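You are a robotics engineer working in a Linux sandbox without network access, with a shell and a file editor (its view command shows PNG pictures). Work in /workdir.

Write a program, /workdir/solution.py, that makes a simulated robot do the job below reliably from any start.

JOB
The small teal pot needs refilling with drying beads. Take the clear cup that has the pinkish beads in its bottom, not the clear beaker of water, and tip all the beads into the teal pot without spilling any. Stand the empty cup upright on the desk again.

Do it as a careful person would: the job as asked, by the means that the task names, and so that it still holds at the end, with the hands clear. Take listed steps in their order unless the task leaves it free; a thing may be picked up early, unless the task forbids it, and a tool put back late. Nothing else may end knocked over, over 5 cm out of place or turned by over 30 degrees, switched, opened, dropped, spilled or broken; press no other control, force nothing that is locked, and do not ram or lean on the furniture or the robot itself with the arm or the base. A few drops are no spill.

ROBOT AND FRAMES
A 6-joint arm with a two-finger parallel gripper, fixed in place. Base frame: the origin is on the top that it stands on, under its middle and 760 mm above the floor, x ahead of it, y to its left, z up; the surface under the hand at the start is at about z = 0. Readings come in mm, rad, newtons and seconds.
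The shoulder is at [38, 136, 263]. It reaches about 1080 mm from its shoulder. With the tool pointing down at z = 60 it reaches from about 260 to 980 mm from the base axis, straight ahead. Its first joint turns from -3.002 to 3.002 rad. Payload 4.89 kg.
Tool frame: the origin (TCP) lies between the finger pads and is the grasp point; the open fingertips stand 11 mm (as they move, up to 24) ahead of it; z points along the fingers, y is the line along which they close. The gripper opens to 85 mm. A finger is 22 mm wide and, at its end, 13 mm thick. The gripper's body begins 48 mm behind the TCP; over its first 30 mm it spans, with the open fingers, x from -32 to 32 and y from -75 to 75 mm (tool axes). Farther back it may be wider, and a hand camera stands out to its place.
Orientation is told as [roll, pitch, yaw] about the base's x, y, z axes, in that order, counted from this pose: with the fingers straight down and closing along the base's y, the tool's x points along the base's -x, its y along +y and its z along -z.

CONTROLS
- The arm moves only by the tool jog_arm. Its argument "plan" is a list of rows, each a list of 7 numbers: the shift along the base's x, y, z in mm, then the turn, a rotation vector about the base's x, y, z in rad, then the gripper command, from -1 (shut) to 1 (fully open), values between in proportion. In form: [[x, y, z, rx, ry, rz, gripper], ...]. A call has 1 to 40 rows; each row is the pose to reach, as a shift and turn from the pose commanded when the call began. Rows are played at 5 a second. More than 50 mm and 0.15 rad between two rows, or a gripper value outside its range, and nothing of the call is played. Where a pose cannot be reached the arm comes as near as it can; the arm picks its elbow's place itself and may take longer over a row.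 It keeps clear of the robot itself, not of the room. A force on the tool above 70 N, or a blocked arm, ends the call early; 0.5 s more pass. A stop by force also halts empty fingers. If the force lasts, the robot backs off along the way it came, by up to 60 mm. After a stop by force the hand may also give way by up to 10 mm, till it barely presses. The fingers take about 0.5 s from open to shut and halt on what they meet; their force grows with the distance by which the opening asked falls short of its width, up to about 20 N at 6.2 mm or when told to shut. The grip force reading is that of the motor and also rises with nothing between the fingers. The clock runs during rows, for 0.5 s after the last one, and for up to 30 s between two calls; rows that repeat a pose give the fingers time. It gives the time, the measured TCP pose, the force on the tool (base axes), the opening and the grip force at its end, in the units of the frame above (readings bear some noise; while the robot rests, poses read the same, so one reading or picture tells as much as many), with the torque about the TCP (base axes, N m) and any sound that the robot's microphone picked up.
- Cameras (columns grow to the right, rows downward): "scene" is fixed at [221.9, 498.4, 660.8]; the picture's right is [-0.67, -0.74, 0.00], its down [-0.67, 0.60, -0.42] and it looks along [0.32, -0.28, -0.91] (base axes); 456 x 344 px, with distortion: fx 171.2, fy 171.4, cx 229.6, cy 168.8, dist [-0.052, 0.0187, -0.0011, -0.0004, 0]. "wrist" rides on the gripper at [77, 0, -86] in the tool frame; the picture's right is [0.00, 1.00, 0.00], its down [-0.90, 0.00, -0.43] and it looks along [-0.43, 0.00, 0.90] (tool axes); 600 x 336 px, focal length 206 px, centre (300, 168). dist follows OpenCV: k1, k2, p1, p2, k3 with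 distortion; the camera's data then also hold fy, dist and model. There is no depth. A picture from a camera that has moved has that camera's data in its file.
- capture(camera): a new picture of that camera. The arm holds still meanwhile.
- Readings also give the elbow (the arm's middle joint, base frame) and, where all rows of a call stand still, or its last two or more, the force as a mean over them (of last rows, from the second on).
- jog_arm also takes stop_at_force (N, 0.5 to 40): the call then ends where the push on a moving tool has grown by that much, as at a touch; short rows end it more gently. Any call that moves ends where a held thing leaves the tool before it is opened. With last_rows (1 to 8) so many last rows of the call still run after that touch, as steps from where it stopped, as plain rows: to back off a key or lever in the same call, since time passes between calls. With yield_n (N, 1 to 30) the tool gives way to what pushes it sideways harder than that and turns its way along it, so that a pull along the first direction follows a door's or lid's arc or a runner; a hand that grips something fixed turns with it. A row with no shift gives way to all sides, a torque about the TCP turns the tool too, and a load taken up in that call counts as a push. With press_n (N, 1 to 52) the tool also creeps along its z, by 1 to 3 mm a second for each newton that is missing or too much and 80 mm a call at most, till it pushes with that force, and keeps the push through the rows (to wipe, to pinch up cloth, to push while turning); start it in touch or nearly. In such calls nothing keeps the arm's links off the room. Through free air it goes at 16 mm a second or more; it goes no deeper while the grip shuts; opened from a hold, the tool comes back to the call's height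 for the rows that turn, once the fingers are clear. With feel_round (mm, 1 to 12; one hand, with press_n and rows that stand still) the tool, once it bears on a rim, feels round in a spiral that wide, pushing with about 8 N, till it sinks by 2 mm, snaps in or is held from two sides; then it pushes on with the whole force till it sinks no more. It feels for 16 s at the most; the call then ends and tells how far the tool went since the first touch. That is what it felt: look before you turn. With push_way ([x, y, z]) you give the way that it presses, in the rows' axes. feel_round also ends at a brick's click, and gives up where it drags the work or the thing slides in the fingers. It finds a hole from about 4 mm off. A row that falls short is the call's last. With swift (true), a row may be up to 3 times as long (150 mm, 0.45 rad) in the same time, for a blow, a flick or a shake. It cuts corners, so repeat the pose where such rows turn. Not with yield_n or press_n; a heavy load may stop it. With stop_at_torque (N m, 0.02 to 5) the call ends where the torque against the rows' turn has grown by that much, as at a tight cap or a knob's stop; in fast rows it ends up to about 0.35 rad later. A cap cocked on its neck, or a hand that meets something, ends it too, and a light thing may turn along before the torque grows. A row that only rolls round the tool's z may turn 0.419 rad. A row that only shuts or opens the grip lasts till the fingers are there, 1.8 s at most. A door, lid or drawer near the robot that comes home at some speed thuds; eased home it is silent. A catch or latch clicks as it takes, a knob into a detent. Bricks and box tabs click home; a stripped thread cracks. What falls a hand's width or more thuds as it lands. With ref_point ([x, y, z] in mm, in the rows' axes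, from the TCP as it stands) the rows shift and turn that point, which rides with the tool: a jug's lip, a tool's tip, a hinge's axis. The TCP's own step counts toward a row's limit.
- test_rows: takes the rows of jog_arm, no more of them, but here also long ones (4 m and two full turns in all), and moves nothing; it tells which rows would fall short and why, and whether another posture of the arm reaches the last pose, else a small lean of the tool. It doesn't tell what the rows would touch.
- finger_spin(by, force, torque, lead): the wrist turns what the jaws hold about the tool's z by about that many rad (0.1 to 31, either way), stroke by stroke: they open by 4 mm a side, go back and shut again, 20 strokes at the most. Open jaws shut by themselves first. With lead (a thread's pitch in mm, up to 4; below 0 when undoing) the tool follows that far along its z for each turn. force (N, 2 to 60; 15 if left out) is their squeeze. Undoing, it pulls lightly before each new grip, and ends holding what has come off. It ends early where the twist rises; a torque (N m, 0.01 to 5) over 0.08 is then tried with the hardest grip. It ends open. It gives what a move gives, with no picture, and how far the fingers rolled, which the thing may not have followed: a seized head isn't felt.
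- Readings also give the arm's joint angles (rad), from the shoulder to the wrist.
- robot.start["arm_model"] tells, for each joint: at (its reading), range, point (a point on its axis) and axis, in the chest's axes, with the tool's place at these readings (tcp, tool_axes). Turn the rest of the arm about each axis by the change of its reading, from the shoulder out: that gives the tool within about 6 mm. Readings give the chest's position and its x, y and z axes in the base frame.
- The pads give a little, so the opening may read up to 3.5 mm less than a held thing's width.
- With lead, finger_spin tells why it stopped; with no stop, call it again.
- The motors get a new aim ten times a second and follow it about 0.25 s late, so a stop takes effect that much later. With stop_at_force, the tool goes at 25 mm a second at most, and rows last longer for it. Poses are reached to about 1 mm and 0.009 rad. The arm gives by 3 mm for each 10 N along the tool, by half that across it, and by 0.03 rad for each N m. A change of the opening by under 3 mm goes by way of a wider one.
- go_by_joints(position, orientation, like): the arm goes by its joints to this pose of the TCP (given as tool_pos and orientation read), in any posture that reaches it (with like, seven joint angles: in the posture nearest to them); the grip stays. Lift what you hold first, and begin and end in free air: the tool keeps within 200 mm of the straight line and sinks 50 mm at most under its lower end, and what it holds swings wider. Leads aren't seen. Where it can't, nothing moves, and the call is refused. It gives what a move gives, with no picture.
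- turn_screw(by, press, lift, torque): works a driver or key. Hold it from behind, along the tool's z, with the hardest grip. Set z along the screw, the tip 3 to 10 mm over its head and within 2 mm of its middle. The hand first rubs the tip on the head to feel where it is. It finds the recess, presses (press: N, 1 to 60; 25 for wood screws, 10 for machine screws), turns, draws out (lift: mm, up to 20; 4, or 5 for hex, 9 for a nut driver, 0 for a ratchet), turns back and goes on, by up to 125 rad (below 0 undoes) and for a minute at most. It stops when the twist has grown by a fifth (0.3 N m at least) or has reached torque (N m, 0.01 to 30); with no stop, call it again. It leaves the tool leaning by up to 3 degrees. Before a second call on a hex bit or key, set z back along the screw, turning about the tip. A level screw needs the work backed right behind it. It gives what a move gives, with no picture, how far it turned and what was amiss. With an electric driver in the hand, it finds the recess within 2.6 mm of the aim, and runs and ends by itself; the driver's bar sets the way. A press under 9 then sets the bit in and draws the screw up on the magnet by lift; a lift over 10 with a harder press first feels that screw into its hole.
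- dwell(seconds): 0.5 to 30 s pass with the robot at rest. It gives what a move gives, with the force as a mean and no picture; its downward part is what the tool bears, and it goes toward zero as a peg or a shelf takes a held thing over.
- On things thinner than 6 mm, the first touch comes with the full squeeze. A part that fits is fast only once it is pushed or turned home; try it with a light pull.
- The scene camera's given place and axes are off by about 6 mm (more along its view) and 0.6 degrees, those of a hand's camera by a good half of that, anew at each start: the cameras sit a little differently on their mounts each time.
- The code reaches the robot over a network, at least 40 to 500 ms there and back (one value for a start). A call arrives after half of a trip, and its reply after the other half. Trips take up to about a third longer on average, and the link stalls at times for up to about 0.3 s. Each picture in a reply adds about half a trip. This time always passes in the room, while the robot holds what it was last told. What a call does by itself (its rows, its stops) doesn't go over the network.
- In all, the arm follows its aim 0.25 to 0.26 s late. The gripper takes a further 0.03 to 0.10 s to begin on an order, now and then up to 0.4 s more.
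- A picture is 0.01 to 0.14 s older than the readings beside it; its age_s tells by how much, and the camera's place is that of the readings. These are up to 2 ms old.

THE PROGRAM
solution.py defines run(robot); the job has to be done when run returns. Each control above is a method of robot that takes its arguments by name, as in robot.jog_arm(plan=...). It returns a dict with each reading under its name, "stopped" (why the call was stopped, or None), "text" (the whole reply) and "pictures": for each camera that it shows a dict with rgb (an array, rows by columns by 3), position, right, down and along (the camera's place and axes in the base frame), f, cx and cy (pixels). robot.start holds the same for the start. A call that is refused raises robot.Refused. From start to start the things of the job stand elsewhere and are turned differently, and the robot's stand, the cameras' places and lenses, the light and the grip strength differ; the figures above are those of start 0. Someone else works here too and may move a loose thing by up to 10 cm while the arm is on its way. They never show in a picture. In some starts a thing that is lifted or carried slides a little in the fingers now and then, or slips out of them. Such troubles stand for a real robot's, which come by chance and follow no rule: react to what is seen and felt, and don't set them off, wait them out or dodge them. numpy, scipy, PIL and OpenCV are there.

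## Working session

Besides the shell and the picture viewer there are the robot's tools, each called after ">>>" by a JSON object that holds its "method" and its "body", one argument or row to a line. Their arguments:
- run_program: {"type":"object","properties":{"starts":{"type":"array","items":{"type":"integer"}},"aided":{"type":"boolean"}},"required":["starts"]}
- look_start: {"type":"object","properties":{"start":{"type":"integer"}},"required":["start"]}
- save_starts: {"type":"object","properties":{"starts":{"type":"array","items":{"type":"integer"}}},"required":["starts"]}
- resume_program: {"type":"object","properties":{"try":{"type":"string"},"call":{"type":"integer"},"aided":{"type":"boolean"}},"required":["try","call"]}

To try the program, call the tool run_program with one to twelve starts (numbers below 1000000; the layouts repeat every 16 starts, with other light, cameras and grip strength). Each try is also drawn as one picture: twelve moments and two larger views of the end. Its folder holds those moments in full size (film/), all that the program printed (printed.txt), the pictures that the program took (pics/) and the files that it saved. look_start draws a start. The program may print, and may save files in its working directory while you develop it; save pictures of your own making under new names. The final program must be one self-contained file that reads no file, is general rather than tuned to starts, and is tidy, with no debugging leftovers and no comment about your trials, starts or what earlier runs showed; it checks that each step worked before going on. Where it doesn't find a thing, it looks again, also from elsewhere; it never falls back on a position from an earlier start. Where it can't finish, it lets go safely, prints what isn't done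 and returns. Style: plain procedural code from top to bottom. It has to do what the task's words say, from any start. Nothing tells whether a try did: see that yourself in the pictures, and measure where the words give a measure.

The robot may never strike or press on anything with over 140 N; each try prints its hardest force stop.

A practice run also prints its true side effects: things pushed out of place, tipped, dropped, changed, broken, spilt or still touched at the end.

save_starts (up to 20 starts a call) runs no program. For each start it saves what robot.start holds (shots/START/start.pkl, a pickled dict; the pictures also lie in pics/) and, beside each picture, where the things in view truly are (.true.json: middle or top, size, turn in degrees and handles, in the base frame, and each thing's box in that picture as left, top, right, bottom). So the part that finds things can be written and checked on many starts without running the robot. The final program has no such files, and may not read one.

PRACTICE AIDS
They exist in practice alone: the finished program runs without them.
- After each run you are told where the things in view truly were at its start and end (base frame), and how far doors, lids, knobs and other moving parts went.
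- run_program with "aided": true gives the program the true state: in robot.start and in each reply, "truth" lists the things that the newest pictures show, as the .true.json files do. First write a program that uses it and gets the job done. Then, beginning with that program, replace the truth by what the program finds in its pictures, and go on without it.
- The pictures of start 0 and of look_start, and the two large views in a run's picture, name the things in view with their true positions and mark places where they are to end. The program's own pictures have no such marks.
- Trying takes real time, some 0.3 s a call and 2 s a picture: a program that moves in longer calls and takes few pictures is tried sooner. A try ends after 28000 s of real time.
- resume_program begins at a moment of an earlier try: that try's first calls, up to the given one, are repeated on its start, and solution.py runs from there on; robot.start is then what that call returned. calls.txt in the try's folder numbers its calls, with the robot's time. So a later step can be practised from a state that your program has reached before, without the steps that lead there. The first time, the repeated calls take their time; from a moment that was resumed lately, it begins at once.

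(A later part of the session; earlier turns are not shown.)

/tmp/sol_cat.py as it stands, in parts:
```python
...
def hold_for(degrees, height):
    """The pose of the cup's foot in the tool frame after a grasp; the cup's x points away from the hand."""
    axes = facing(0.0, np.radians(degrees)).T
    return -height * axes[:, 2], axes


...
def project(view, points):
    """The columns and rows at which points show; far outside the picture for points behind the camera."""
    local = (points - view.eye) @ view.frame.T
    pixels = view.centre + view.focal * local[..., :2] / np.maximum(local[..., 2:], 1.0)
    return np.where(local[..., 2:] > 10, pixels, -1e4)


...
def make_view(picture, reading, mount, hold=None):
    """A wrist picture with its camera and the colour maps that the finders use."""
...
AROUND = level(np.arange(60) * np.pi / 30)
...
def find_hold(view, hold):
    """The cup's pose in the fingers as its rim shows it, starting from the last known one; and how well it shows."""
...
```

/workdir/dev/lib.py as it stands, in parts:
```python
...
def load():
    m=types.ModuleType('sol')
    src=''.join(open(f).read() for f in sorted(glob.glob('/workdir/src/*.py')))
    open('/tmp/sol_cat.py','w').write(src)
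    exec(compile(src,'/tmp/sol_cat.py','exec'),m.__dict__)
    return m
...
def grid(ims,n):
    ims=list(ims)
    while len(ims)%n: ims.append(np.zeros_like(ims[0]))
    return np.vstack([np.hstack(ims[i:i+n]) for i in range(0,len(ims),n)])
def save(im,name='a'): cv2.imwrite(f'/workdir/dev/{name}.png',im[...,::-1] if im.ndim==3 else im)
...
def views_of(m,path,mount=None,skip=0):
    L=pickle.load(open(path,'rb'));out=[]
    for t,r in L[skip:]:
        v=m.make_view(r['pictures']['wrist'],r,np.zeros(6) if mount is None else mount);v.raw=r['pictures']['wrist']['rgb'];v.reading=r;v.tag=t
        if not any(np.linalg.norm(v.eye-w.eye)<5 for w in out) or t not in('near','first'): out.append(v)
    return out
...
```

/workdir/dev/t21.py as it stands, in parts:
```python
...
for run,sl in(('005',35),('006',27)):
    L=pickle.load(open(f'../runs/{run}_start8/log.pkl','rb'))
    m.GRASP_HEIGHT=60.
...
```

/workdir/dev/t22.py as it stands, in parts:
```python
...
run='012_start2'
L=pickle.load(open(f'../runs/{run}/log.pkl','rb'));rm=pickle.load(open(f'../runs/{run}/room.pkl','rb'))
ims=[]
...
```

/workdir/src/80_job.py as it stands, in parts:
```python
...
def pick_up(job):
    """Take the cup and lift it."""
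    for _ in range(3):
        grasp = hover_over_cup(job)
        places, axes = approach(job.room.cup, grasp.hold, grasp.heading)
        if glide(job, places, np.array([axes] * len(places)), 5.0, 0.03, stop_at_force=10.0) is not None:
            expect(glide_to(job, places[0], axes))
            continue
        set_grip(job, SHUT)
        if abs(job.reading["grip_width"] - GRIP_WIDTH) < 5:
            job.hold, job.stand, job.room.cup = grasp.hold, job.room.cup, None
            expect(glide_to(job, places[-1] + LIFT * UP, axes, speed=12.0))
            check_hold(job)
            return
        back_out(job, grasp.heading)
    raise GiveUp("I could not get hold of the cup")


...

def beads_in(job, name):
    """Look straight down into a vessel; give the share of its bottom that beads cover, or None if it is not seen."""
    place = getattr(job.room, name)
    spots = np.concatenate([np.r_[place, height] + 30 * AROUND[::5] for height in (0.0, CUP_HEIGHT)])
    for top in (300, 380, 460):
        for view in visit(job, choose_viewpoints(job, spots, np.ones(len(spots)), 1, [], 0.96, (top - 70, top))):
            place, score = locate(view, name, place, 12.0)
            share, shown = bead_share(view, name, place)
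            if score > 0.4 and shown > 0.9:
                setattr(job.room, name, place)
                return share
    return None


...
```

>>> {"method": "run_program", "body": {
  "starts": [16,17,19,26,29,30],
  "aided": true
}}

```text
start 16: the program ran to its end; ended at 168 s after 62 calls; force stops 0; side effects: none; picture: runs/014_start16/film.png
truly, at the start (base frame, mm): desiccant cup middle [279.0, 460.0, 43.0], turned -118.0 degrees; desiccant pot middle [120.0, 554.0, 30.0], turned 156.0 degrees; spray bottle trigger middle [465.0, 390.0, 225.0], turned to -0.0 degrees (shut 0.0, open 20.0); masking tape middle [388.0, 505.0, 515.0], turned 124.0 degrees; spray bottle middle [491.0, 364.0, 135.0], turned -45.0 degrees; water beaker middle [399.0, 265.0, 55.0], turned -45.0 degrees; brush cup middle [332.0, 332.0, 38.0], turned -45.0 degrees; dryer lid middle [513.0, 75.0, 124.0], turned to -0.0 degrees (shut 0.0, open 95.0); safety goggles middle [381.0, 500.0, 679.0], turned 135.0 degrees; filament dryer middle [519.0, 81.0, 36.0], turned -45.0 degrees; failed print middle [309.0, 564.0, 11.0], turned -27.0 degrees; scrap tray middle [286.0, 591.0, 18.0], turned -45.0 degrees; failed print middle [285.0, 589.0, 10.0], turned -36.0 degrees
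truly, at the end (base frame, mm): desiccant cup middle [280.0, 457.0, 43.0], turned -124.0 degrees; desiccant pot middle [120.0, 554.0, 30.0], turned 156.0 degrees; pen pot middle [187.0, 675.0, 49.0], turned -45.0 degrees; folded cleaning cloth middle [-50.0, 361.0, 10.0], turned -41.0 degrees; failed print middle [260.0, 614.0, 8.0], turned -45.0 degrees; failed print middle [285.0, 589.0, 10.0], turned -36.0 degrees; scrap tray middle [286.0, 591.0, 18.0], turned -45.0 degrees; failed print middle [309.0, 564.0, 11.0], turned -27.0 degrees; sanding block middle [102.0, 272.0, 15.0], turned 35.0 degrees; brush cup middle [332.0, 332.0, 38.0], turned -45.0 degrees; sponge middle [25.0, 194.0, 16.0]
truly, parts that move: spray bottle trigger turns from 0 (shut) to 20 (open) degrees: -0 at the start, -0 to -0 on the way, -0 at the end; dryer lid turns from 0 (shut) to 95 (open) degrees: -0 at the start, -0 to -0 on the way, -0 at the end; bench scale tare button slides from 0 (shut) to 2 (open) mm: -0 at the start, -0 to -0 on the way, -0 at the end
The beads are in the pot and the empty cup stands upright.

start 17: the program ran to its end; ended at 175 s after 64 calls; force stops 0; side effects: none; picture: runs/014_start17/film.png
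truly, at the start (base frame, mm): desiccant cup middle [149.0, 433.0, 43.0], turned 125.0 degrees; desiccant pot middle [288.0, 357.0, 30.0], turned 102.0 degrees; pen pot middle [223.0, 640.0, 49.0], turned -45.0 degrees; masking tape middle [424.0, 470.0, 515.0], turned 124.0 degrees; folded cleaning cloth middle [-14.0, 325.0, 10.0], turned -41.0 degrees; wire brush middle [-26.0, 918.0, 423.0], turned 45.0 degrees; masking tape middle [208.0, 685.0, 717.0], turned 124.0 degrees; failed print middle [296.0, 578.0, 8.0], turned -45.0 degrees
truly, at the end (base frame, mm): desiccant cup middle [153.0, 416.0, 43.0], turned 116.0 degrees; desiccant pot middle [288.0, 357.0, 30.0], turned 102.0 degrees; pen pot middle [223.0, 640.0, 49.0], turned -45.0 degrees; failed print middle [296.0, 578.0, 8.0], turned -45.0 degrees; failed print middle [320.0, 554.0, 10.0], turned -36.0 degrees; scrap tray middle [322.0, 555.0, 18.0], turned -45.0 degrees; failed print middle [345.0, 529.0, 11.0], turned -27.0 degrees; folded cleaning cloth middle [-14.0, 325.0, 10.0], turned -41.0 degrees; masking tape middle [424.0, 470.0, 515.0], turned 124.0 degrees; sanding block middle [138.0, 237.0, 15.0], turned 35.0 degrees; brush cup middle [368.0, 297.0, 38.0], turned -45.0 degrees; safety goggles middle [416.0, 465.0, 679.0], turned 135.0 degrees
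truly, parts that move: dryer lid turns from 0 (shut) to 95 (open) degrees: -0 at the start, -0 to -0 on the way, -0 at the end; bench scale tare button slides from 0 (shut) to 2 (open) mm: -0 at the start, -0 to -0 on the way, -0 at the end; spray bottle trigger turns from 0 (shut) to 20 (open) degrees: -0 at the start, -0 to -0 on the way, -0 at the end; dryer dial turns from 0 (shut) to 120 (open) degrees: 0 at the start, 0 to 0 on the way, 0 at the end
Not done: I do not see the cup standing upright.

start 19: the program ran to its end; ended at 158 s after 61 calls; force stops 0; side effects: none; picture: runs/014_start19/film.png
truly, at the start (base frame, mm): desiccant cup middle [165.0, 501.0, 43.0], turned -86.0 degrees; desiccant pot middle [257.0, 397.0, 30.0], turned -46.0 degrees; masking tape middle [208.0, 685.0, 717.0], turned 124.0 degrees; masking tape middle [424.0, 470.0, 515.0], turned 124.0 degrees; safety goggles middle [416.0, 465.0, 679.0], turned 135.0 degrees; pen pot middle [223.0, 640.0, 49.0], turned -45.0 degrees
truly, at the end (base frame, mm): desiccant cup middle [166.0, 502.0, 43.0], turned -74.0 degrees; desiccant pot middle [257.0, 397.0, 30.0], turned -46.0 degrees; failed print middle [345.0, 529.0, 11.0], turned -27.0 degrees; failed print middle [320.0, 554.0, 10.0], turned -36.0 degrees; scrap tray middle [322.0, 555.0, 18.0], turned -45.0 degrees; brush cup middle [368.0, 297.0, 38.0], turned -45.0 degrees; failed print middle [296.0, 578.0, 8.0], turned -45.0 degrees; pen pot middle [223.0, 640.0, 49.0], turned -45.0 degrees; sanding block middle [138.0, 237.0, 15.0], turned 35.0 degrees; folded cleaning cloth middle [-14.0, 325.0, 10.0], turned -41.0 degrees; water beaker middle [435.0, 230.0, 55.0], turned -45.0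 degrees; spray bottle middle [527.0, 329.0, 135.0], turned -45.0 degrees; sponge middle [60.0, 159.0, 16.0]; bench scale middle [237.0, 95.0, 9.0], turned -45.0 degrees; masking tape middle [424.0, 470.0, 515.0], turned 124.0 degrees
truly, parts that move: spray bottle trigger turns from 0 (shut) to 20 (open) degrees: -0 at the start, -0 to -0 on the way, -0 at the end; dryer lid turns from 0 (shut) to 95 (open) degrees: -0 at the start, -0 to -0 on the way, -0 at the end; bench scale tare button slides from 0 (shut) to 2 (open) mm: -0 at the start, -0 to -0 on the way, -0 at the end; dryer dial turns from 0 (shut) to 120 (open) degrees: 0 at the start, 0 to 0 on the way, 0 at the end
The beads are in the pot and the empty cup stands upright.

start 26: the program ran to its end; ended at 207 s after 64 calls; force stops 0; side effects: none; picture: runs/014_start26/film.png
truly, at the start (base frame, mm): desiccant cup middle [71.0, 490.0, 43.0], turned 160.0 degrees; desiccant pot middle [433.0, 444.0, 30.0], turned 43.0 degrees; masking tape middle [424.0, 470.0, 515.0], turned 124.0 degrees; pen pot middle [223.0, 640.0, 49.0], turned -45.0 degrees; failed print middle [296.0, 578.0, 8.0], turned -45.0 degrees; failed print middle [320.0, 554.0, 10.0], turned -36.0 degrees; scrap tray middle [322.0, 555.0, 18.0], turned -45.0 degrees; folded cleaning cloth middle [-14.0, 325.0, 10.0], turned -41.0 degrees; failed print middle [345.0, 529.0, 11.0], turned -27.0 degrees; sanding block middle [138.0, 237.0, 15.0], turned 35.0 degrees; spray bottle trigger middle [501.0, 355.0, 225.0], turned to -0.0 degrees (shut 0.0, open 20.0); brush cup middle [368.0, 297.0, 38.0], turned -45.0 degrees
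truly, at the end (base frame, mm): desiccant cup middle [70.0, 490.0, 43.0], turned 140.0 degrees; desiccant pot middle [433.0, 444.0, 30.0], turned 43.0 degrees; failed print middle [345.0, 529.0, 11.0], turned -27.0 degrees; spray bottle trigger middle [501.0, 355.0, 225.0], turned to -0.0 degrees (shut 0.0, open 20.0); brush cup middle [368.0, 297.0, 38.0], turned -45.0 degrees; scrap tray middle [322.0, 555.0, 18.0], turned -45.0 degrees; failed print middle [320.0, 554.0, 10.0], turned -36.0 degrees; spray bottle middle [527.0, 329.0, 135.0], turned -45.0 degrees; failed print middle [296.0, 578.0, 8.0], turned -45.0 degrees; water beaker middle [435.0, 230.0, 55.0], turned -45.0 degrees; pen pot middle [223.0, 640.0, 49.0], turned -45.0 degrees; sanding block middle [138.0, 237.0, 15.0], turned 35.0 degrees; masking tape middle [424.0, 470.0, 515.0], turned 124.0 degrees; bench scale middle [237.0, 95.0, 9.0], turned -45.0 degrees; folded cleaning cloth middle [-14.0, 325.0, 10.0], turned -41.0 degrees; dryer lid middle [549.0, 40.0, 124.0], turned to -0.0 degrees (shut 0.0, open 95.0)
truly, parts that move: spray bottle trigger turns from 0 (shut) to 20 (open) degrees: -0 at the start, -0 to -0 on the way, -0 at the end; dryer lid turns from 0 (shut) to 95 (open) degrees: -0 at the start, -0 to -0 on the way, -0 at the end; bench scale tare button slides from 0 (shut) to 2 (open) mm: -0 at the start, -0 to -0 on the way, -0 at the end
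The beads are in the pot and the empty cup stands upright.

start 29: the program ran to its end; ended at 201 s after 71 calls; force stops 0; side effects: none; picture: runs/014_start29/film.png
truly, at the start (base frame, mm): desiccant cup middle [725.0, 182.0, 43.0], turned 131.0 degrees; desiccant pot middle [675.0, -145.0, 30.0], turned 36.0 degrees; spray bottle trigger middle [638.0, -218.0, 225.0], turned to -0.0 degrees (shut 0.0, open 20.0); water beaker middle [513.0, -152.0, 55.0], turned -135.0 degrees; bench scale middle [378.0, 46.0, 9.0], turned -135.0 degrees; brush cup middle [580.0, -85.0, 38.0], turned -135.0 degrees; dryer lid middle [322.0, -266.0, 124.0], turned to -0.0 degrees (shut 0.0, open 95.0); bench scale tare button middle [279.0, 68.0, 19.0], slid to -0.0 (shut 0.0, open 2.0); spray bottle middle [612.0, -244.0, 135.0], turned -135.0 degrees; sanding block middle [520.0, 145.0, 15.0], turned -55.0 degrees; masking tape middle [752.0, -141.0, 515.0], turned 34.0 degrees; filler tin middle [247.0, -57.0, 11.0], turned -135.0 degrees; filler tin lid middle [221.0, 12.0, 3.0], turned -110.0 degrees; sponge middle [442.0, 223.0, 16.0]; filament dryer middle [329.0, -272.0, 36.0], turned -135.0 degrees; dryer start key middle [223.0, -188.0, 26.0], slid to -0.0 (shut 0.0, open 2.0)
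truly, at the end (base frame, mm): desiccant cup middle [735.0, 179.0, 43.0], turned 160.0 degrees; desiccant pot middle [675.0, -145.0, 30.0], turned 36.0 degrees; spray bottle trigger middle [638.0, -218.0, 225.0], turned to -0.0 degrees (shut 0.0, open 20.0); spray bottle middle [612.0, -244.0, 135.0], turned -135.0 degrees; brush cup middle [580.0, -85.0, 38.0], turned -135.0 degrees; water beaker middle [513.0, -152.0, 55.0], turned -135.0 degrees; failed print middle [812.0, -62.0, 11.0], turned -117.0 degrees; scrap tray middle [838.0, -39.0, 18.0], turned -135.0 degrees; failed print middle [837.0, -37.0, 10.0], turned -126.0 degrees; failed print middle [861.0, -13.0, 8.0], turned -135.0 degrees; masking tape middle [752.0, -141.0, 515.0], turned 34.0 degrees; pen pot middle [923.0, 60.0, 49.0], turned -135.0 degrees; sanding block middle [519.0, 144.0, 15.0], turned -55.0 degrees; bench scale middle [378.0, 46.0, 9.0], turned -135.0 degrees; dryer lid middle [322.0, -266.0, 124.0], turned to -0.0 degrees (shut 0.0, open 95.0); filament dryer middle [329.0, -272.0, 36.0], turned -135.0 degrees
truly, parts that move: spray bottle trigger turns from 0 (shut) to 20 (open) degrees: -0 at the start, -0 to -0 on the way, -0 at the end; dryer lid turns from 0 (shut) to 95 (open) degrees: -0 at the start, -0 to -0 on the way, -0 at the end; bench scale tare button slides from 0 (shut) to 2 (open) mm: -0 at the start, -0 to -0 on the way, -0 at the end; dryer start key slides from 0 (shut) to 2 (open) mm: -0 at the start, -0 to -0 on the way, -0 at the end; dryer dial turns from 0 (shut) to 120 (open) degrees: 0 at the start, 0 to 0 on the way, 0 at the end
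The beads are in the pot and the empty cup stands upright.
hardest press of base, trunk or arm so far 94 N

start 30: the program ran to its end; ended at 188 s after 65 calls; force stops 0; side effects: none; picture: runs/014_start30/film.png
truly, at the start (base frame, mm): desiccant cup middle [213.0, 407.0, 43.0], turned 98.0 degrees; desiccant pot middle [403.0, 454.0, 30.0], turned 124.0 degrees; dryer lid middle [549.0, 40.0, 124.0], turned to -0.0 degrees (shut 0.0, open 95.0); spray bottle trigger middle [501.0, 355.0, 225.0], turned to -0.0 degrees (shut 0.0, open 20.0); filament dryer middle [555.0, 46.0, 36.0], turned -45.0 degrees; water beaker middle [435.0, 230.0, 55.0], turned -45.0 degrees; spray bottle middle [527.0, 329.0, 135.0], turned -45.0 degrees; glue stick middle [640.0, -102.0, 49.0], turned -45.0 degrees; filler tin middle [339.0, -35.0, 11.0], turned -45.0 degrees; printed plaque middle [408.0, -108.0, 7.0], turned -45.0 degrees; dryer plug middle [855.0, 49.0, 221.0], turned -45.0 degrees; brush cup middle [368.0, 297.0, 38.0], turned -45.0 degrees; bench scale middle [237.0, 96.0, 9.0], turned -45.0 degrees; marker pen middle [357.0, -138.0, 9.0], turned -48.0 degrees; printed enclosure middle [492.0, -187.0, 11.0], turned -45.0 degrees; filler tin lid middle [271.0, -61.0, 3.0], turned -20.0 degrees
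truly, at the end (base frame, mm): desiccant cup middle [213.0, 407.0, 43.0], turned 98.0 degrees; desiccant pot middle [403.0, 454.0, 30.0], turned 124.0 degrees; spray bottle trigger middle [501.0, 355.0, 225.0], turned to -0.0 degrees (shut 0.0, open 20.0); failed print middle [345.0, 529.0, 11.0], turned -27.0 degrees; brush cup middle [368.0, 297.0, 38.0], turned -45.0 degrees; spray bottle middle [527.0, 329.0, 135.0], turned -45.0 degrees; scrap tray middle [322.0, 555.0, 18.0], turned -45.0 degrees; failed print middle [320.0, 554.0, 10.0], turned -36.0 degrees; water beaker middle [435.0, 230.0, 55.0], turned -45.0 degrees; masking tape middle [423.0, 470.0, 515.0], turned 124.0 degrees; sanding block middle [138.0, 237.0, 15.0], turned 35.0 degrees; bench scale middle [237.0, 96.0, 9.0], turned -45.0 degrees; folded cleaning cloth middle [-14.0, 325.0, 10.0], turned -41.0 degrees; dryer lid middle [549.0, 40.0, 124.0], turned to -0.0 degrees (shut 0.0, open 95.0); sponge middle [60.0, 159.0, 16.0]
truly, parts that move: dryer lid turns from 0 (shut) to 95 (open) degrees: -0 at the start, -0 to -0 on the way, -0 at the end; spray bottle trigger turns from 0 (shut) to 20 (open) degrees: -0 at the start, -0 to -0 on the way, -0 at the end; dryer dial turns from 0 (shut) to 120 (open) degrees: 0 at the start, 0 to 0 on the way, 0 at the end; bench scale tare button slides from 0 (shut) to 2 (open) mm: -0 at the start, -0 to -0 on the way, -0 at the end
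The beads are in the pot and the empty cup stands upright.
```

```bash
cd /workdir; python3 dev/sm.py 014 | sed 's/!stopped in row [0-9]*: the force on the tool c[a-z]*/touch/g; s/beads_in //g' | cut -c1-420; sed -n '/^survey/,$p' runs/014_start29/trace.txt | grep -n -m1 -B6 press | cut -c1-170
```

```text
014_start16 grasp slope 46 head 307 gap 22; w65.9; h(23,-2,20°,0.68); pour [170, -30] extra 0 gap 22; h(23,-19,39°,0.64); w65.0; release head 307 gap 23; h(21,-18,50°,0.61); touch; cup 0; pot 0.56
014_start17 grasp slope 30 head 292 gap 42; w65.7; h(23,-14,31°,0.68); pour [210, -30] extra 0 gap 20; h(23,-15,25°,0.73); pour [210, -30] extra 7 gap 20.94; w64.8; w64.0; release head 300 gap 39; w63.4; h(28,-20,48°,0.69); touch; CUP@24[153.0, 416.0, 43.0, 0]; cup None
014_start19 grasp slope 30 head 0 gap 42; w65.6; h(26,-15,29°,0.74); pour [220, -30] extra 0 gap 24; h(26,-13,32°,0.84); pour [220, -30] extra 0 gap 22; release head 0 gap 42; w64.3; h(27,-14,30°,0.79); touch; cup 0; pot 0.6
014_start26 grasp slope 22 head 180 gap 31; w65.1; h(27,-9,19°,0.96); pour [100, 45] extra 15 gap 5; w63.8; release head 165 gap 29; h(31,-12,27°,0.96); touch; cup 0; pot 0.64
014_start29 grasp slope 22 head 292 gap 14; w65.6; h(28,-12,19°,0.90); pour [350, 90] extra 24 gap 15; h(26,-10,24°,0.81); pour [0, 75] extra 15 gap 15; release head 307 gap 14; h(28,-12,19°,0.96); ![('the forearm leant on something, up to 47 ; !stopped in row 10: the arm was blocked (fore; ![('hardest press of base, trunk or arm so fa; ![('hardest press of base, trunk or arm so fa; ![('hardest press of base, trunk o
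014_start30 grasp slope 30 head 292 gap 38; w65.5; h(23,-14,34°,0.78); pour [120, 30] extra 15 gap 16; h(22,-15,32°,0.65); release head 292 gap 41; h(24,-15,31°,0.75); touch; cup 0; pot 0.64
26-  jog 10 169.8 [662.0, -144.0, 128.0] w 65.6 f [-0.5, 0.3, -1.3]  
27-  jog 19 174.2 [626.0, -143.0, 135.0] w 65.6 f [0.8, -0.5, 0.5]  
28-plan_release [0s] head 307.5 gap 14.74
29-  jog 32 181.5 [724.0, 182.0, 127.0] w 65.6 f [-0.5, 0.1, -1.2]  
30-  pic 26 check_hold {'cup': [723.0, 183.0, 113.0, 2], 'pot': [675.0, -145.0, 30.0, 0]}
31-find_hold [0s] [27.74, 0.04, -11.62] slope 19.39 score 0.96
32:  jog 8 184.4 [728.0, 181.0, 75.0] w 65.6 f [0.1, -0.6, -0.2]  [('the forearm leant on something, up to 47 N', ''), ('hardest press of base, trunk or arm so far', '47 
```

```bash
cd /workdir/dev; cat > t24.py <<'E'
from lib import *
import re,time
m=load();ims=[]
for d in sorted(sum((glob.glob(f'../runs/{p}*') for p in sys.argv[1:]),[])):
    L=pickle.load(open(d+'/log.pkl','rb'));rm=pickle.load(open(d+'/room.pkl','rb'))
    sl=float(re.findall(r'plan_grasp.*slope (\S+)',open(d+'/trace.txt').read())[-1]);h0=m.hold_for(sl,dict(m.GRASPS)[round(sl)]);h=h0
    for k,(tag,r) in enumerate(L):
        if tag!='check_hold': continue
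        v=m.make_view(r['pictures']['wrist'],r,rm['mount']);h1,sc=m.find_hold(v,h)
        c=[x for x in r['truth'] if x['name']=='desiccant cup'][0];mid=(np.array(c['centre'])-v.tool[0])@v.tool[1]
        ax=v.tool[1]@h1[1][:,2];rim=h1[0]+85*h1[1][:,2];a=rim-mid
        print(d[-7:],k,f'sl {sl:.0f} sc {sc:.2f} est slope {np.degrees(np.arcsin(-h1[1][2,2])):.0f} via true mid {np.degrees(np.arctan2(-a[2],a[0])):.0f} tilt est {np.degrees(np.arccos(ax[2])):.0f} true {c.get("tilt")} mid err',h1[0]+42.5*h1[1][:,2]-mid,'true',mid-(h0[0]+42.5*h0[1][:,2]),'w',r['grip_width'])
        im=cv2.resize(r['pictures']['wrist']['rgb'][110:330,200:420],None,fx=1.35,fy=1.35)
        for p in m.project(v,v.tool[0]+(rim+m.RIM_INSIDE*m.AROUND[::2]@h1[1].T)@v.tool[1].T): cv2.circle(im,tuple(np.rint((p-[200,110]+.5)*1.35-.5).astype(int)),1,(255,0,0),-1)
        cv2.putText(im,f'{d[-2:]} {k}',(4,16),0,.55,(255,0,0),2);ims.append(im)
        if sc>.7: h=h1
save(grid(ims[:18],6))
E
python3 t24.py 014
```

```text
start16 20 sl 46 sc 0.68 est slope 20 via true mid 21 tilt est 26 true 0 mid err [-7.   1.2  2.4] true [-0.2 -0.2 -0.5] w 65.9
start16 21 sl 46 sc 0.64 est slope 39 via true mid 43 tilt est 31 true 25 mid err [-0.1 -0.6 -3.4] true [ 0.3 -0.4  0.7] w 65.8
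start16 23 sl 46 sc 0.61 est slope 50 via true mid 45 tilt est 4 true 1 mid err [2.9 0.2 2.3] true [1.4 0.6 1.8] w 65.0
start17 20 sl 30 sc 0.68 est slope 31 via true mid 28 tilt est 0 true 0 mid err [ 2.5 -0.4  0.8] true [-3.8 -0.7 -0. ] w 66.1
start17 21 sl 30 sc 0.73 est slope 25 via true mid 29 tilt est 29 true 25 mid err [ 0.2 -2.3 -3.2] true [-2.9 -0.  -0.5] w 66.1
start17 23 sl 30 sc 0.69 est slope 48 via true mid 36 tilt est 23 true 9 mid err [ 4.3 -1.5  7.7] true [ 7.9 -0.1 -3.4] w 63.4
start19 20 sl 30 sc 0.74 est slope 29 via true mid 31 tilt est 2 true 0 mid err [ 0.4  1.2 -2. ] true [ 0.8 -0.2  0.7] w 65.6
start19 21 sl 30 sc 0.84 est slope 32 via true mid 29 tilt est 24 true 25 mid err [ 2.2 -2.5  1.4] true [0.2 0.6 1. ] w 65.6
start19 23 sl 30 sc 0.79 est slope 30 via true mid 31 tilt est 4 true 2 mid err [ 1.1  1.  -1.6] true [1.3 0.6 1.6] w 64.3
start26 20 sl 22 sc 0.96 est slope 19 via true mid 20 tilt est 3 true 0 mid err [ 0.3 -1.6 -1.1] true [-0.   0.1  0.5] w 65.0
start26 22 sl 22 sc 0.96 est slope 27 via true mid 28 tilt est 8 true 10 mid err [-0.4 -1.4 -0.8] true [7.4 0.4 2.7] w 63.8
start29 23 sl 22 sc 0.90 est slope 19 via true mid 21 tilt est 3 true 0 mid err [ 0.7  1.2 -1.7] true [ 0.5  0.9 -1.2] w 65.6
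start29 24 sl 22 sc 0.81 est slope 24 via true mid 21 tilt est 25 true 23 mid err [1.2 2.  1.9] true [-0.3  0.2 -0.4] w 65.6
start29 26 sl 22 sc 0.96 est slope 19 via true mid 21 tilt est 4 true 2 mid err [ 1.3  0.8 -1.8] true [-0.2  0.3 -1.2] w 65.6
start30 21 sl 30 sc 0.78 est slope 34 via true mid 29 tilt est 4 true 0 mid err [ 1.3 -1.3  3.3] true [-1.  -0.3 -1.1] w 65.5
start30 22 sl 30 sc 0.65 est slope 32 via true mid 31 tilt est 27 true 28 mid err [-1.  -0.3  1.2] true [-0.8  0.1 -1.2] w 65.5
start30 24 sl 30 sc 0.75 est slope 31 via true mid 30 tilt est 3 true 4 mid err [ 1.2 -1.4  0. ] true [-1.2  0.  -0.4] w 65.5
```

View /workdir/dev/a.png

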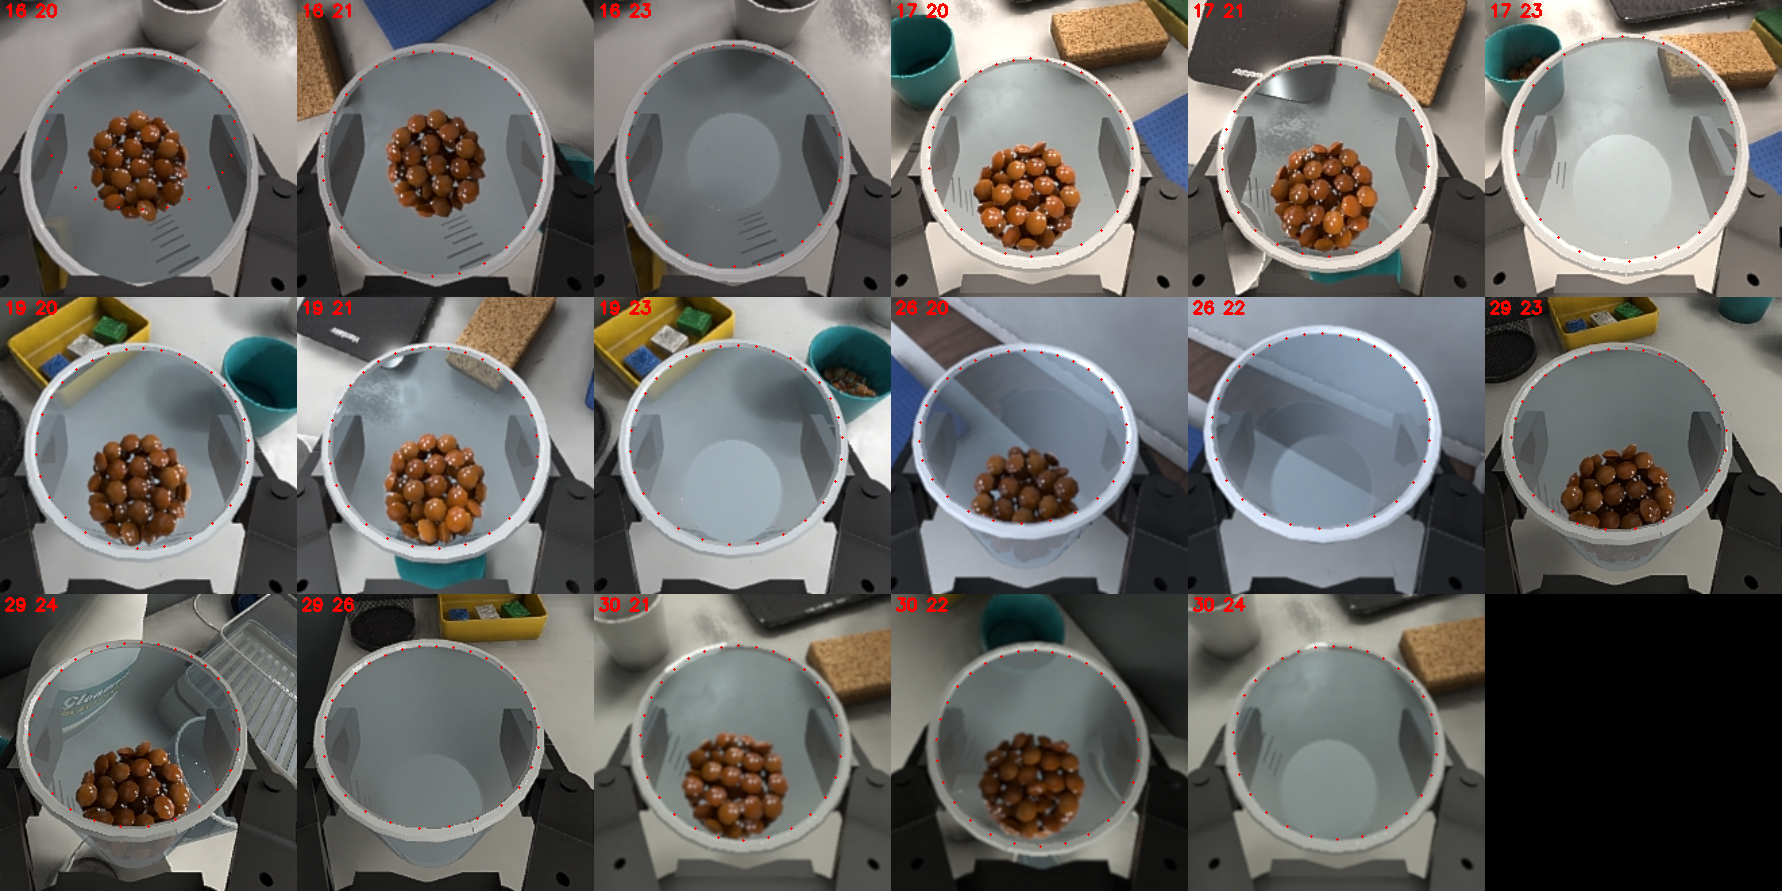

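```bash
cd /workdir; ls; ls src dev runs; wc -l src/*.py; cat src/00_head.py src/10_arm.py src/20_room.py
```

```text
dev
pics
runs
shots
solution.py
src
start0
dev:
a.png
fake.py
k0.py
lib.py
ov.py
pic.py
sc.png
sm.py
t1.py
t10.py
t11.py
t12.py
t13.py
t14.py
t15.py
t16.py
t17.py
t18.py
t19.py
t2.py
t20.py
t21.py
t22.py
t23.py
t24.py
t3.py
t4.py
t5.py
t6.py
t7.py
t8.py
t9.py
tri.py
wr.png
x1.py
x2.py
x3.py
x4.py
x5.py
x6.py
xlib.py

runs:
002_start1
003_start0
004_start8
005_start8
006_start8
007_start10
007_start13
008_start10
009_start10
009_start13
009_start14
009_start3
009_start6
009_start8
010_start0
010_start10
010_start13
010_start5
011_start0
011_start10
011_start13
011_start5
012_start2
013_start2
014_start16
014_start17
014_start19
014_start26
014_start29
014_start30

src:
00_head.py
10_arm.py
20_room.py
30_plan.py
40_view.py
45_find.py
50_map.py
60_move.py
70_look.py
80_job.py
   35 src/00_head.py
  101 src/10_arm.py
  143 src/20_room.py
  143 src/30_plan.py
   95 src/40_view.py
  193 src/45_find.py
   73 src/50_map.py
   82 src/60_move.py
  141 src/70_look.py
  163 src/80_job.py
 1169 total
"""Tip the drying beads from the clear cup into the teal pot and stand the cup on the desk again.

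Lengths are in mm and angles in rad, in the base frame unless said otherwise. A pose is a pair (place, axes),
the axes being the columns of a rotation matrix.
"""
from types import SimpleNamespace

import cv2
import numpy as np
from scipy import ndimage, optimize
from scipy.spatial.transform import Rotation

# The vessels.
CUP_HEIGHT, CUP_RIM, CUP_FOOT = 85.0, 34.0, 26.0
POT_HEIGHT, POT_RIM, POT_FOOT = 60.0, 35.5, 28.0

# The arm: its first axis at shoulder height, its links, and the ranges of its six joints.
SHOULDER = np.array([60.0, 0.0, 263.0])
UPPER_ARM, FOREARM, SIDE_STEP, WRIST_STEP, HAND = 425.0, 392.0, 134.0, 100.0, 242.0
JOINT_LOW = np.array([-2.967, -1.658, 0.035, -1.152, 0.0, -3.054])
JOINT_HIGH = np.array([2.967, 1.955, 2.862, 4.765, np.pi, 3.054])
JOINT_RESERVE = np.array([0.1, 0.1, 0.08, 0.1, 0.25, 0.06])
MAST, MAST_REACH = np.array([-72.0, -168.0]), 112.0      # the elbow and forearm stay this far from the robot's mast
FINGERS_DOWN = np.diag([-1.0, 1.0, -1.0])
OPEN, SHUT = 1.0, -1.0
UP = np.array([0.0, 0.0, 1.0])


class GiveUp(Exception):
    """The job cannot be finished."""



class Slipped(Exception):
    """The cup has left the fingers."""

# ---------------------------------------------------------------- the arm's geometry

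def level(azimuth):
    """Level unit vectors at the given azimuths."""
    azimuth = np.asarray(azimuth, float)
    return np.stack([np.cos(azimuth), np.sin(azimuth), np.zeros_like(azimuth)], -1)


def turn(axis, angle):
    """Rotation matrices about unit axes; the arguments broadcast."""
    vector = np.asarray(axis, float) * np.asarray(angle, float)[..., None]
    return Rotation.from_rotvec(vector.reshape(-1, 3)).as_matrix().reshape(vector.shape + (3,))


def unit(vector):
    return vector / np.linalg.norm(vector, axis=-1, keepdims=True)


def azimuth_of(point):
    """The direction in which a point lies from the arm's first axis."""
    return np.arctan2(point[1] - SHOULDER[1], point[0] - SHOULDER[0])


def joints_for(place, axes):
    """Joint angles for tool poses, with the elbow up; NaN where a pose is out of reach or near a joint's end."""
    wrist = place - HAND * axes[..., 2] - SHOULDER
    distance = np.hypot(wrist[..., 0], wrist[..., 1])
    with np.errstate(invalid="ignore", divide="ignore"):
        q1 = np.arctan2(wrist[..., 1], wrist[..., 0]) - np.arcsin(SIDE_STEP / distance)
        q1 = (q1 + np.pi) % (2 * np.pi) - np.pi
        outward = np.einsum("...i,...ij->...j", level(q1), axes)
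        sideways = np.einsum("...i,...ij->...j", level(q1 + np.pi / 2), axes)
        q5 = np.arccos(np.clip(sideways[..., 2], -1, 1))
        q6 = np.arctan2(sideways[..., 0], sideways[..., 1])
        pitch = np.arctan2(-outward[..., 2], -axes[..., 2, 2])
        reach = np.sqrt(distance ** 2 - SIDE_STEP ** 2) - WRIST_STEP * np.cos(pitch)
        rise = wrist[..., 2] + WRIST_STEP * np.sin(pitch)
        q3 = np.arccos((reach ** 2 + rise ** 2 - UPPER_ARM ** 2 - FOREARM ** 2) / (2 * UPPER_ARM * FOREARM))
        q2 = np.arctan2(reach, rise) - np.arctan2(FOREARM * np.sin(q3), UPPER_ARM + FOREARM * np.cos(q3))
        q4 = (q2 + q3 - pitch + 1.34) % (2 * np.pi) - 1.34
    joints = np.stack([q1, q2, q3, q4, q5, q6], -1)
    usable = ((joints > JOINT_LOW + JOINT_RESERVE) & (joints < JOINT_HIGH - JOINT_RESERVE)).all(-1)
    return np.where(usable[..., None], joints, np.nan)


def chain(joints):
    """The tool's poses for rows of joint angles, and the arm's links as (start, end, radius)."""
    q1, q2, q3, q4, q5, q6 = (joints[..., i, None] for i in range(6))
    outward, sideways = level(q1[..., 0]), level(q1[..., 0] + np.pi / 2)
    pitch = q2 + q3 - q4
    elbow = SHOULDER + UPPER_ARM * (np.sin(q2) * outward + np.cos(q2) * UP)
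    forearm_end = elbow + FOREARM * (np.sin(q2 + q3) * outward + np.cos(q2 + q3) * UP)
    step = np.cos(pitch) * outward - np.sin(pitch) * UP
    bend = forearm_end + SIDE_STEP * sideways
    wrist = bend + WRIST_STEP * step
    z = np.cos(q5) * sideways - np.sin(q5) * (np.sin(pitch) * outward + np.cos(pitch) * UP)
    x = -np.cos(q6) * step + np.sin(q6) * np.cross(step, z)
    links = [(SHOULDER + 138 * sideways, elbow + 138 * sideways, 55.0),
             (elbow + 10 * sideways, elbow + 147 * sideways, 58.0),
             (elbow + 7 * sideways, forearm_end + 7 * sideways, 44.0),
             (forearm_end - 10 * sideways, bend, 45.0),
             (bend - 15 * step, wrist, 45.0),
             (wrist - 15 * z, wrist + 100 * z, 44.0)]
    return wrist + HAND * z, np.stack([x, np.cross(z, x), z], -1), links


def hand_balls(opening):
    """Balls (x, y, z, radius) in the tool frame that cover the gripper and its camera."""
    ahead = min(13.0, 0.33 * (85.0 - opening))
    half = opening / 2
    balls = [(82, 0, -96, 23), (62, 0, -106, 13), (45, 0, -116, 13), (0, 0, -120, 42)]
    for side in (-1, 1):
        balls += [(x, side * (half + 6.5), z + ahead, 7.5) for x in (-5, 5) for z in (5, -5, -15, -24)]
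        balls += [(x, side * y, z, r) for x in (-6, 6) for y, z, r in
                  ((half + 13, ahead - 35, 11), (half + 19, ahead - 50, 13), (half / 2 + 38, -66, 15), (52, -86, 16))]
        balls += [(x, side * 19, -70, 22) for x in (-11, 11)] + [(0, side * 14, -90, 37)]
        balls += [(-46, side * 9, z, 16) for z in (-93, -113)]
    return np.array(balls, float)


def cup_balls(hold):
    """Balls in the tool frame that cover the cup, whose foot's pose in that frame is hold."""
    around = level(np.arange(16) * np.pi / 8)
    rings = [(CUP_FOOT + (CUP_RIM - CUP_FOOT) * z / CUP_HEIGHT - 3.0) * around + z * UP for z in (3, 29, 56, 82)]
    centres = hold[0] + np.concatenate(rings) @ hold[1].T
    return np.column_stack([centres, np.full(len(centres), 3.5)])


def placed(balls, place, axes):
    """The centres of balls that ride with the tool, for rows of tool poses."""
    return place[..., None, :] + balls[:, :3] @ np.swapaxes(axes, -1, -2)


def link_balls(links):
    """Centres and radii of balls strung along the links."""
    counts = (7, 3, 9, 4, 3, 4)[:len(links)]
    centres = [a[..., None, :] + np.linspace(0, 1, n)[:, None] * (b - a)[..., None, :]
               for (a, b, _), n in zip(links, counts)]
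    return np.concatenate(centres, -2), np.repeat([link[2] for link in links], counts)


# ---------------------------------------------------------------- room to move

CELL = 5.0
FIELD_HEIGHT = 360.0
TALLEST_THING = 285.0
AMPLE = 35.0            # more clearance than this is of no further use
LEAST = 5.0             # no move is made with less
BLOCKED = 1e5
# Boards, hooks and shelves on the wall are kept clear of unseen: (how far they stand out, above which height).
WALL_THINGS = ((45.0, 290.0), (110.0, 435.0), (420.0, 700.0))
BRACKET_FOOT, BRACKET_RISE = 510.0, 0.7


def corner_gap(a, b):
    """The distance from the region in which both a and b are negative."""
    return np.hypot(np.maximum(a, 0), np.maximum(b, 0)) + np.minimum(np.maximum(a, b), 0)


def vessel_gap(points, centre, foot, rim, height):
    radius = foot + (rim - foot) * np.clip(points[..., 2] / height, 0, 1)
    return corner_gap(np.hypot(points[..., 0] - centre[0], points[..., 1] - centre[1]) - radius,
                      points[..., 2] - height)


def distance_field(heights):
    """The distance of each cell of space from the things of a height map."""
    z = np.arange(0, FIELD_HEIGHT, CELL)
    return ndimage.distance_transform_edt(z > heights[..., None], sampling=CELL).astype(np.float32)


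def room_gap(room, points):
    """The distance of points from the desk, what stands on it, and the wall. Unmapped places count as full."""
    z = points[..., 2]
    gap = z - TALLEST_THING
    if room.field is not None:
        cell = np.rint((points - room.corner) / CELL).astype(int)
        inside = np.clip(cell, 0, np.array(room.field.shape) - 1)
        mapped = (cell == inside)[..., :2].all(-1)
        seen = room.field[inside[..., 0], inside[..., 1], inside[..., 2]] + np.maximum(z - FIELD_HEIGHT, 0)
        gap = np.where(mapped, np.maximum(seen, gap), gap)
    if room.wall is not None:
        depth = room.wall[1] - points @ room.wall[0]
        under_bracket = (BRACKET_FOOT + BRACKET_RISE * depth - z) / np.hypot(1, BRACKET_RISE)
        gap = np.minimum(gap, np.minimum(depth, under_bracket))
        for stand_out, above in WALL_THINGS:
            gap = np.minimum(gap, corner_gap(depth - stand_out, above - z))
    return gap


def stand_gap(points):
    """The distance from the robot's own plate and first joint."""
    x, y, z = points[..., 0], points[..., 1], points[..., 2]
    plate = corner_gap(corner_gap(x - 170, np.abs(y + 55) - 170), z - 105)
    return np.minimum(plate, corner_gap(np.hypot(x - SHOULDER[0], y) - 85, z - 335))


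def clearance(room, joints, balls, near_pot=0.0, near_cup=0.0):
    """The least clearance of the arm and the balls on its tool, for rows of joint angles; -inf if out of reach.

    The pot and the cup, whose places are known closely, count as near_pot and near_cup farther off.
    """
    result = np.full(joints.shape[:-1], -np.inf)
    reached = ~np.isnan(joints[..., 0])
    values = [np.zeros(0)]
    for part in np.array_split(joints[reached], 1 + reached.sum() // 4000):
        place, axes, links = chain(part)
        arm, arm_radii = link_balls(links)
        hand = placed(balls, place, axes)
        points, radii = np.concatenate([arm[:, 10:], hand], 1), np.r_[arm_radii[10:], balls[:, 3]]
        gap = np.minimum(room_gap(room, points), stand_gap(points))
        if room.pot is not None:
            gap = np.minimum(gap, vessel_gap(points, room.pot, POT_FOOT, POT_RIM, POT_HEIGHT) + near_pot)
        if room.cup is not None:
            gap = np.minimum(gap, vessel_gap(points, room.cup, CUP_FOOT, CUP_RIM, CUP_HEIGHT) + near_cup)
        upper = room_gap(room, arm[:, 4:10]) - arm_radii[4:10] + 15
        ends = np.concatenate([hand[:, :1], place[:, None], arm[:, -2:]], 1)
        own = np.linalg.norm(ends[:, :, None] - arm[:, None, :19], axis=-1) - arm_radii[:19]
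        own = own.min(-1) - np.array([25, 75, 40, 40]) + 15
        mast = np.linalg.norm(arm[:, 4:19, :2] - MAST, axis=-1) - MAST_REACH + 20
        values.append(np.minimum.reduce([part.min(-1) for part in (gap - radii, upper, own, mast)]))
    result[reached] = np.concatenate(values)
    return result


def strain(joints):
    """A cost for joints near their ends and a wrist near its straight pose."""
    spare = np.minimum(joints - JOINT_LOW, JOINT_HIGH - joints) - JOINT_RESERVE
    return np.nan_to_num(np.maximum(0, 1 - spare / 0.2).sum(-1), nan=9.0)


def joint_path(vias):
    """Closely spaced joint angles along straight lines through the vias."""
    pieces = [vias[0][None]]
    for a, b in zip(vias, vias[1:]):
        count = int(np.max(np.abs(b - a) * [750, 750, 600, 350, 320, 100]) / 12) + 1
        pieces.append(np.linspace(a, b, count + 1)[1:])
    return np.concatenate(pieces)


def find_route(room, start, goal, balls, hold=None):
    """A clear joint path from start to goal, or None. A held cup leans little more than it does at the ends."""
    ends = np.array([start, goal])
    place, axes, _ = chain(ends)
    at_ends = clearance(room, ends, balls)

    def lean(tool_axes):
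        return np.zeros(1) if hold is None else np.arccos(np.clip((tool_axes @ hold[1])[:, 2, 2], -1, 1))

    def cost(vias):
        """Above BLOCKED where the path is not clear."""
        if np.isnan(vias).any():
            return np.inf
        path = joint_path([start, *vias, goal])
        gaps, leans = clearance(room, path, balls), lean(chain(path)[1])
        easing = 0.4 * np.arange(len(path)) - 3
        least = np.minimum(LEAST + 5, np.minimum(at_ends[0] + easing, at_ends[1] + easing[::-1]))
        fault = np.maximum(0, least - gaps).sum() + 50 * np.maximum(0, leans - max(0.7, lean(axes).max() + 0.1)).sum()
        effort = len(path) + (np.maximum(0, AMPLE + 10 - gaps) ** 2).sum() / 40 + leans.sum()
        return effort + (BLOCKED + 20 * fault if fault > 0 else 0)

    inward = -level([azimuth_of(point) for point in place])
    options = [np.zeros((0, 6))]
    for height in (0, 170, 230, 290, 350):
        for pull in (0, 80, 180):
            vias = joints_for(place + pull * inward + np.maximum(height - place[:, 2:], 30) * UP, axes)
            options += [vias, vias[:1], vias[1:]]
    costs = [cost(vias) for vias in options]
    best, lowest = options[int(np.argmin(costs))], min(costs)
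    if lowest > BLOCKED:
        path = joint_path([start, *best, goal])
        best = path[(np.array([0.15, 0.5, 0.85]) * len(path)).astype(int)]
        lowest, chance = cost(best), np.random.default_rng(0)
        for attempt in range(500):
            change = chance.normal(0, chance.choice([0.05, 0.12, 0.3]), 6) * (chance.random(6) < 0.6)
            vias = np.clip(best + change * (chance.random((3, 1)) < 0.6), JOINT_LOW + JOINT_RESERVE,
                           JOINT_HIGH - JOINT_RESERVE)
            value = cost(vias)
            if value < lowest:
                best, lowest = vias, value
            if lowest < BLOCKED and attempt > 150:
                break
    return joint_path([start, *best, goal]) if lowest < BLOCKED else None
```

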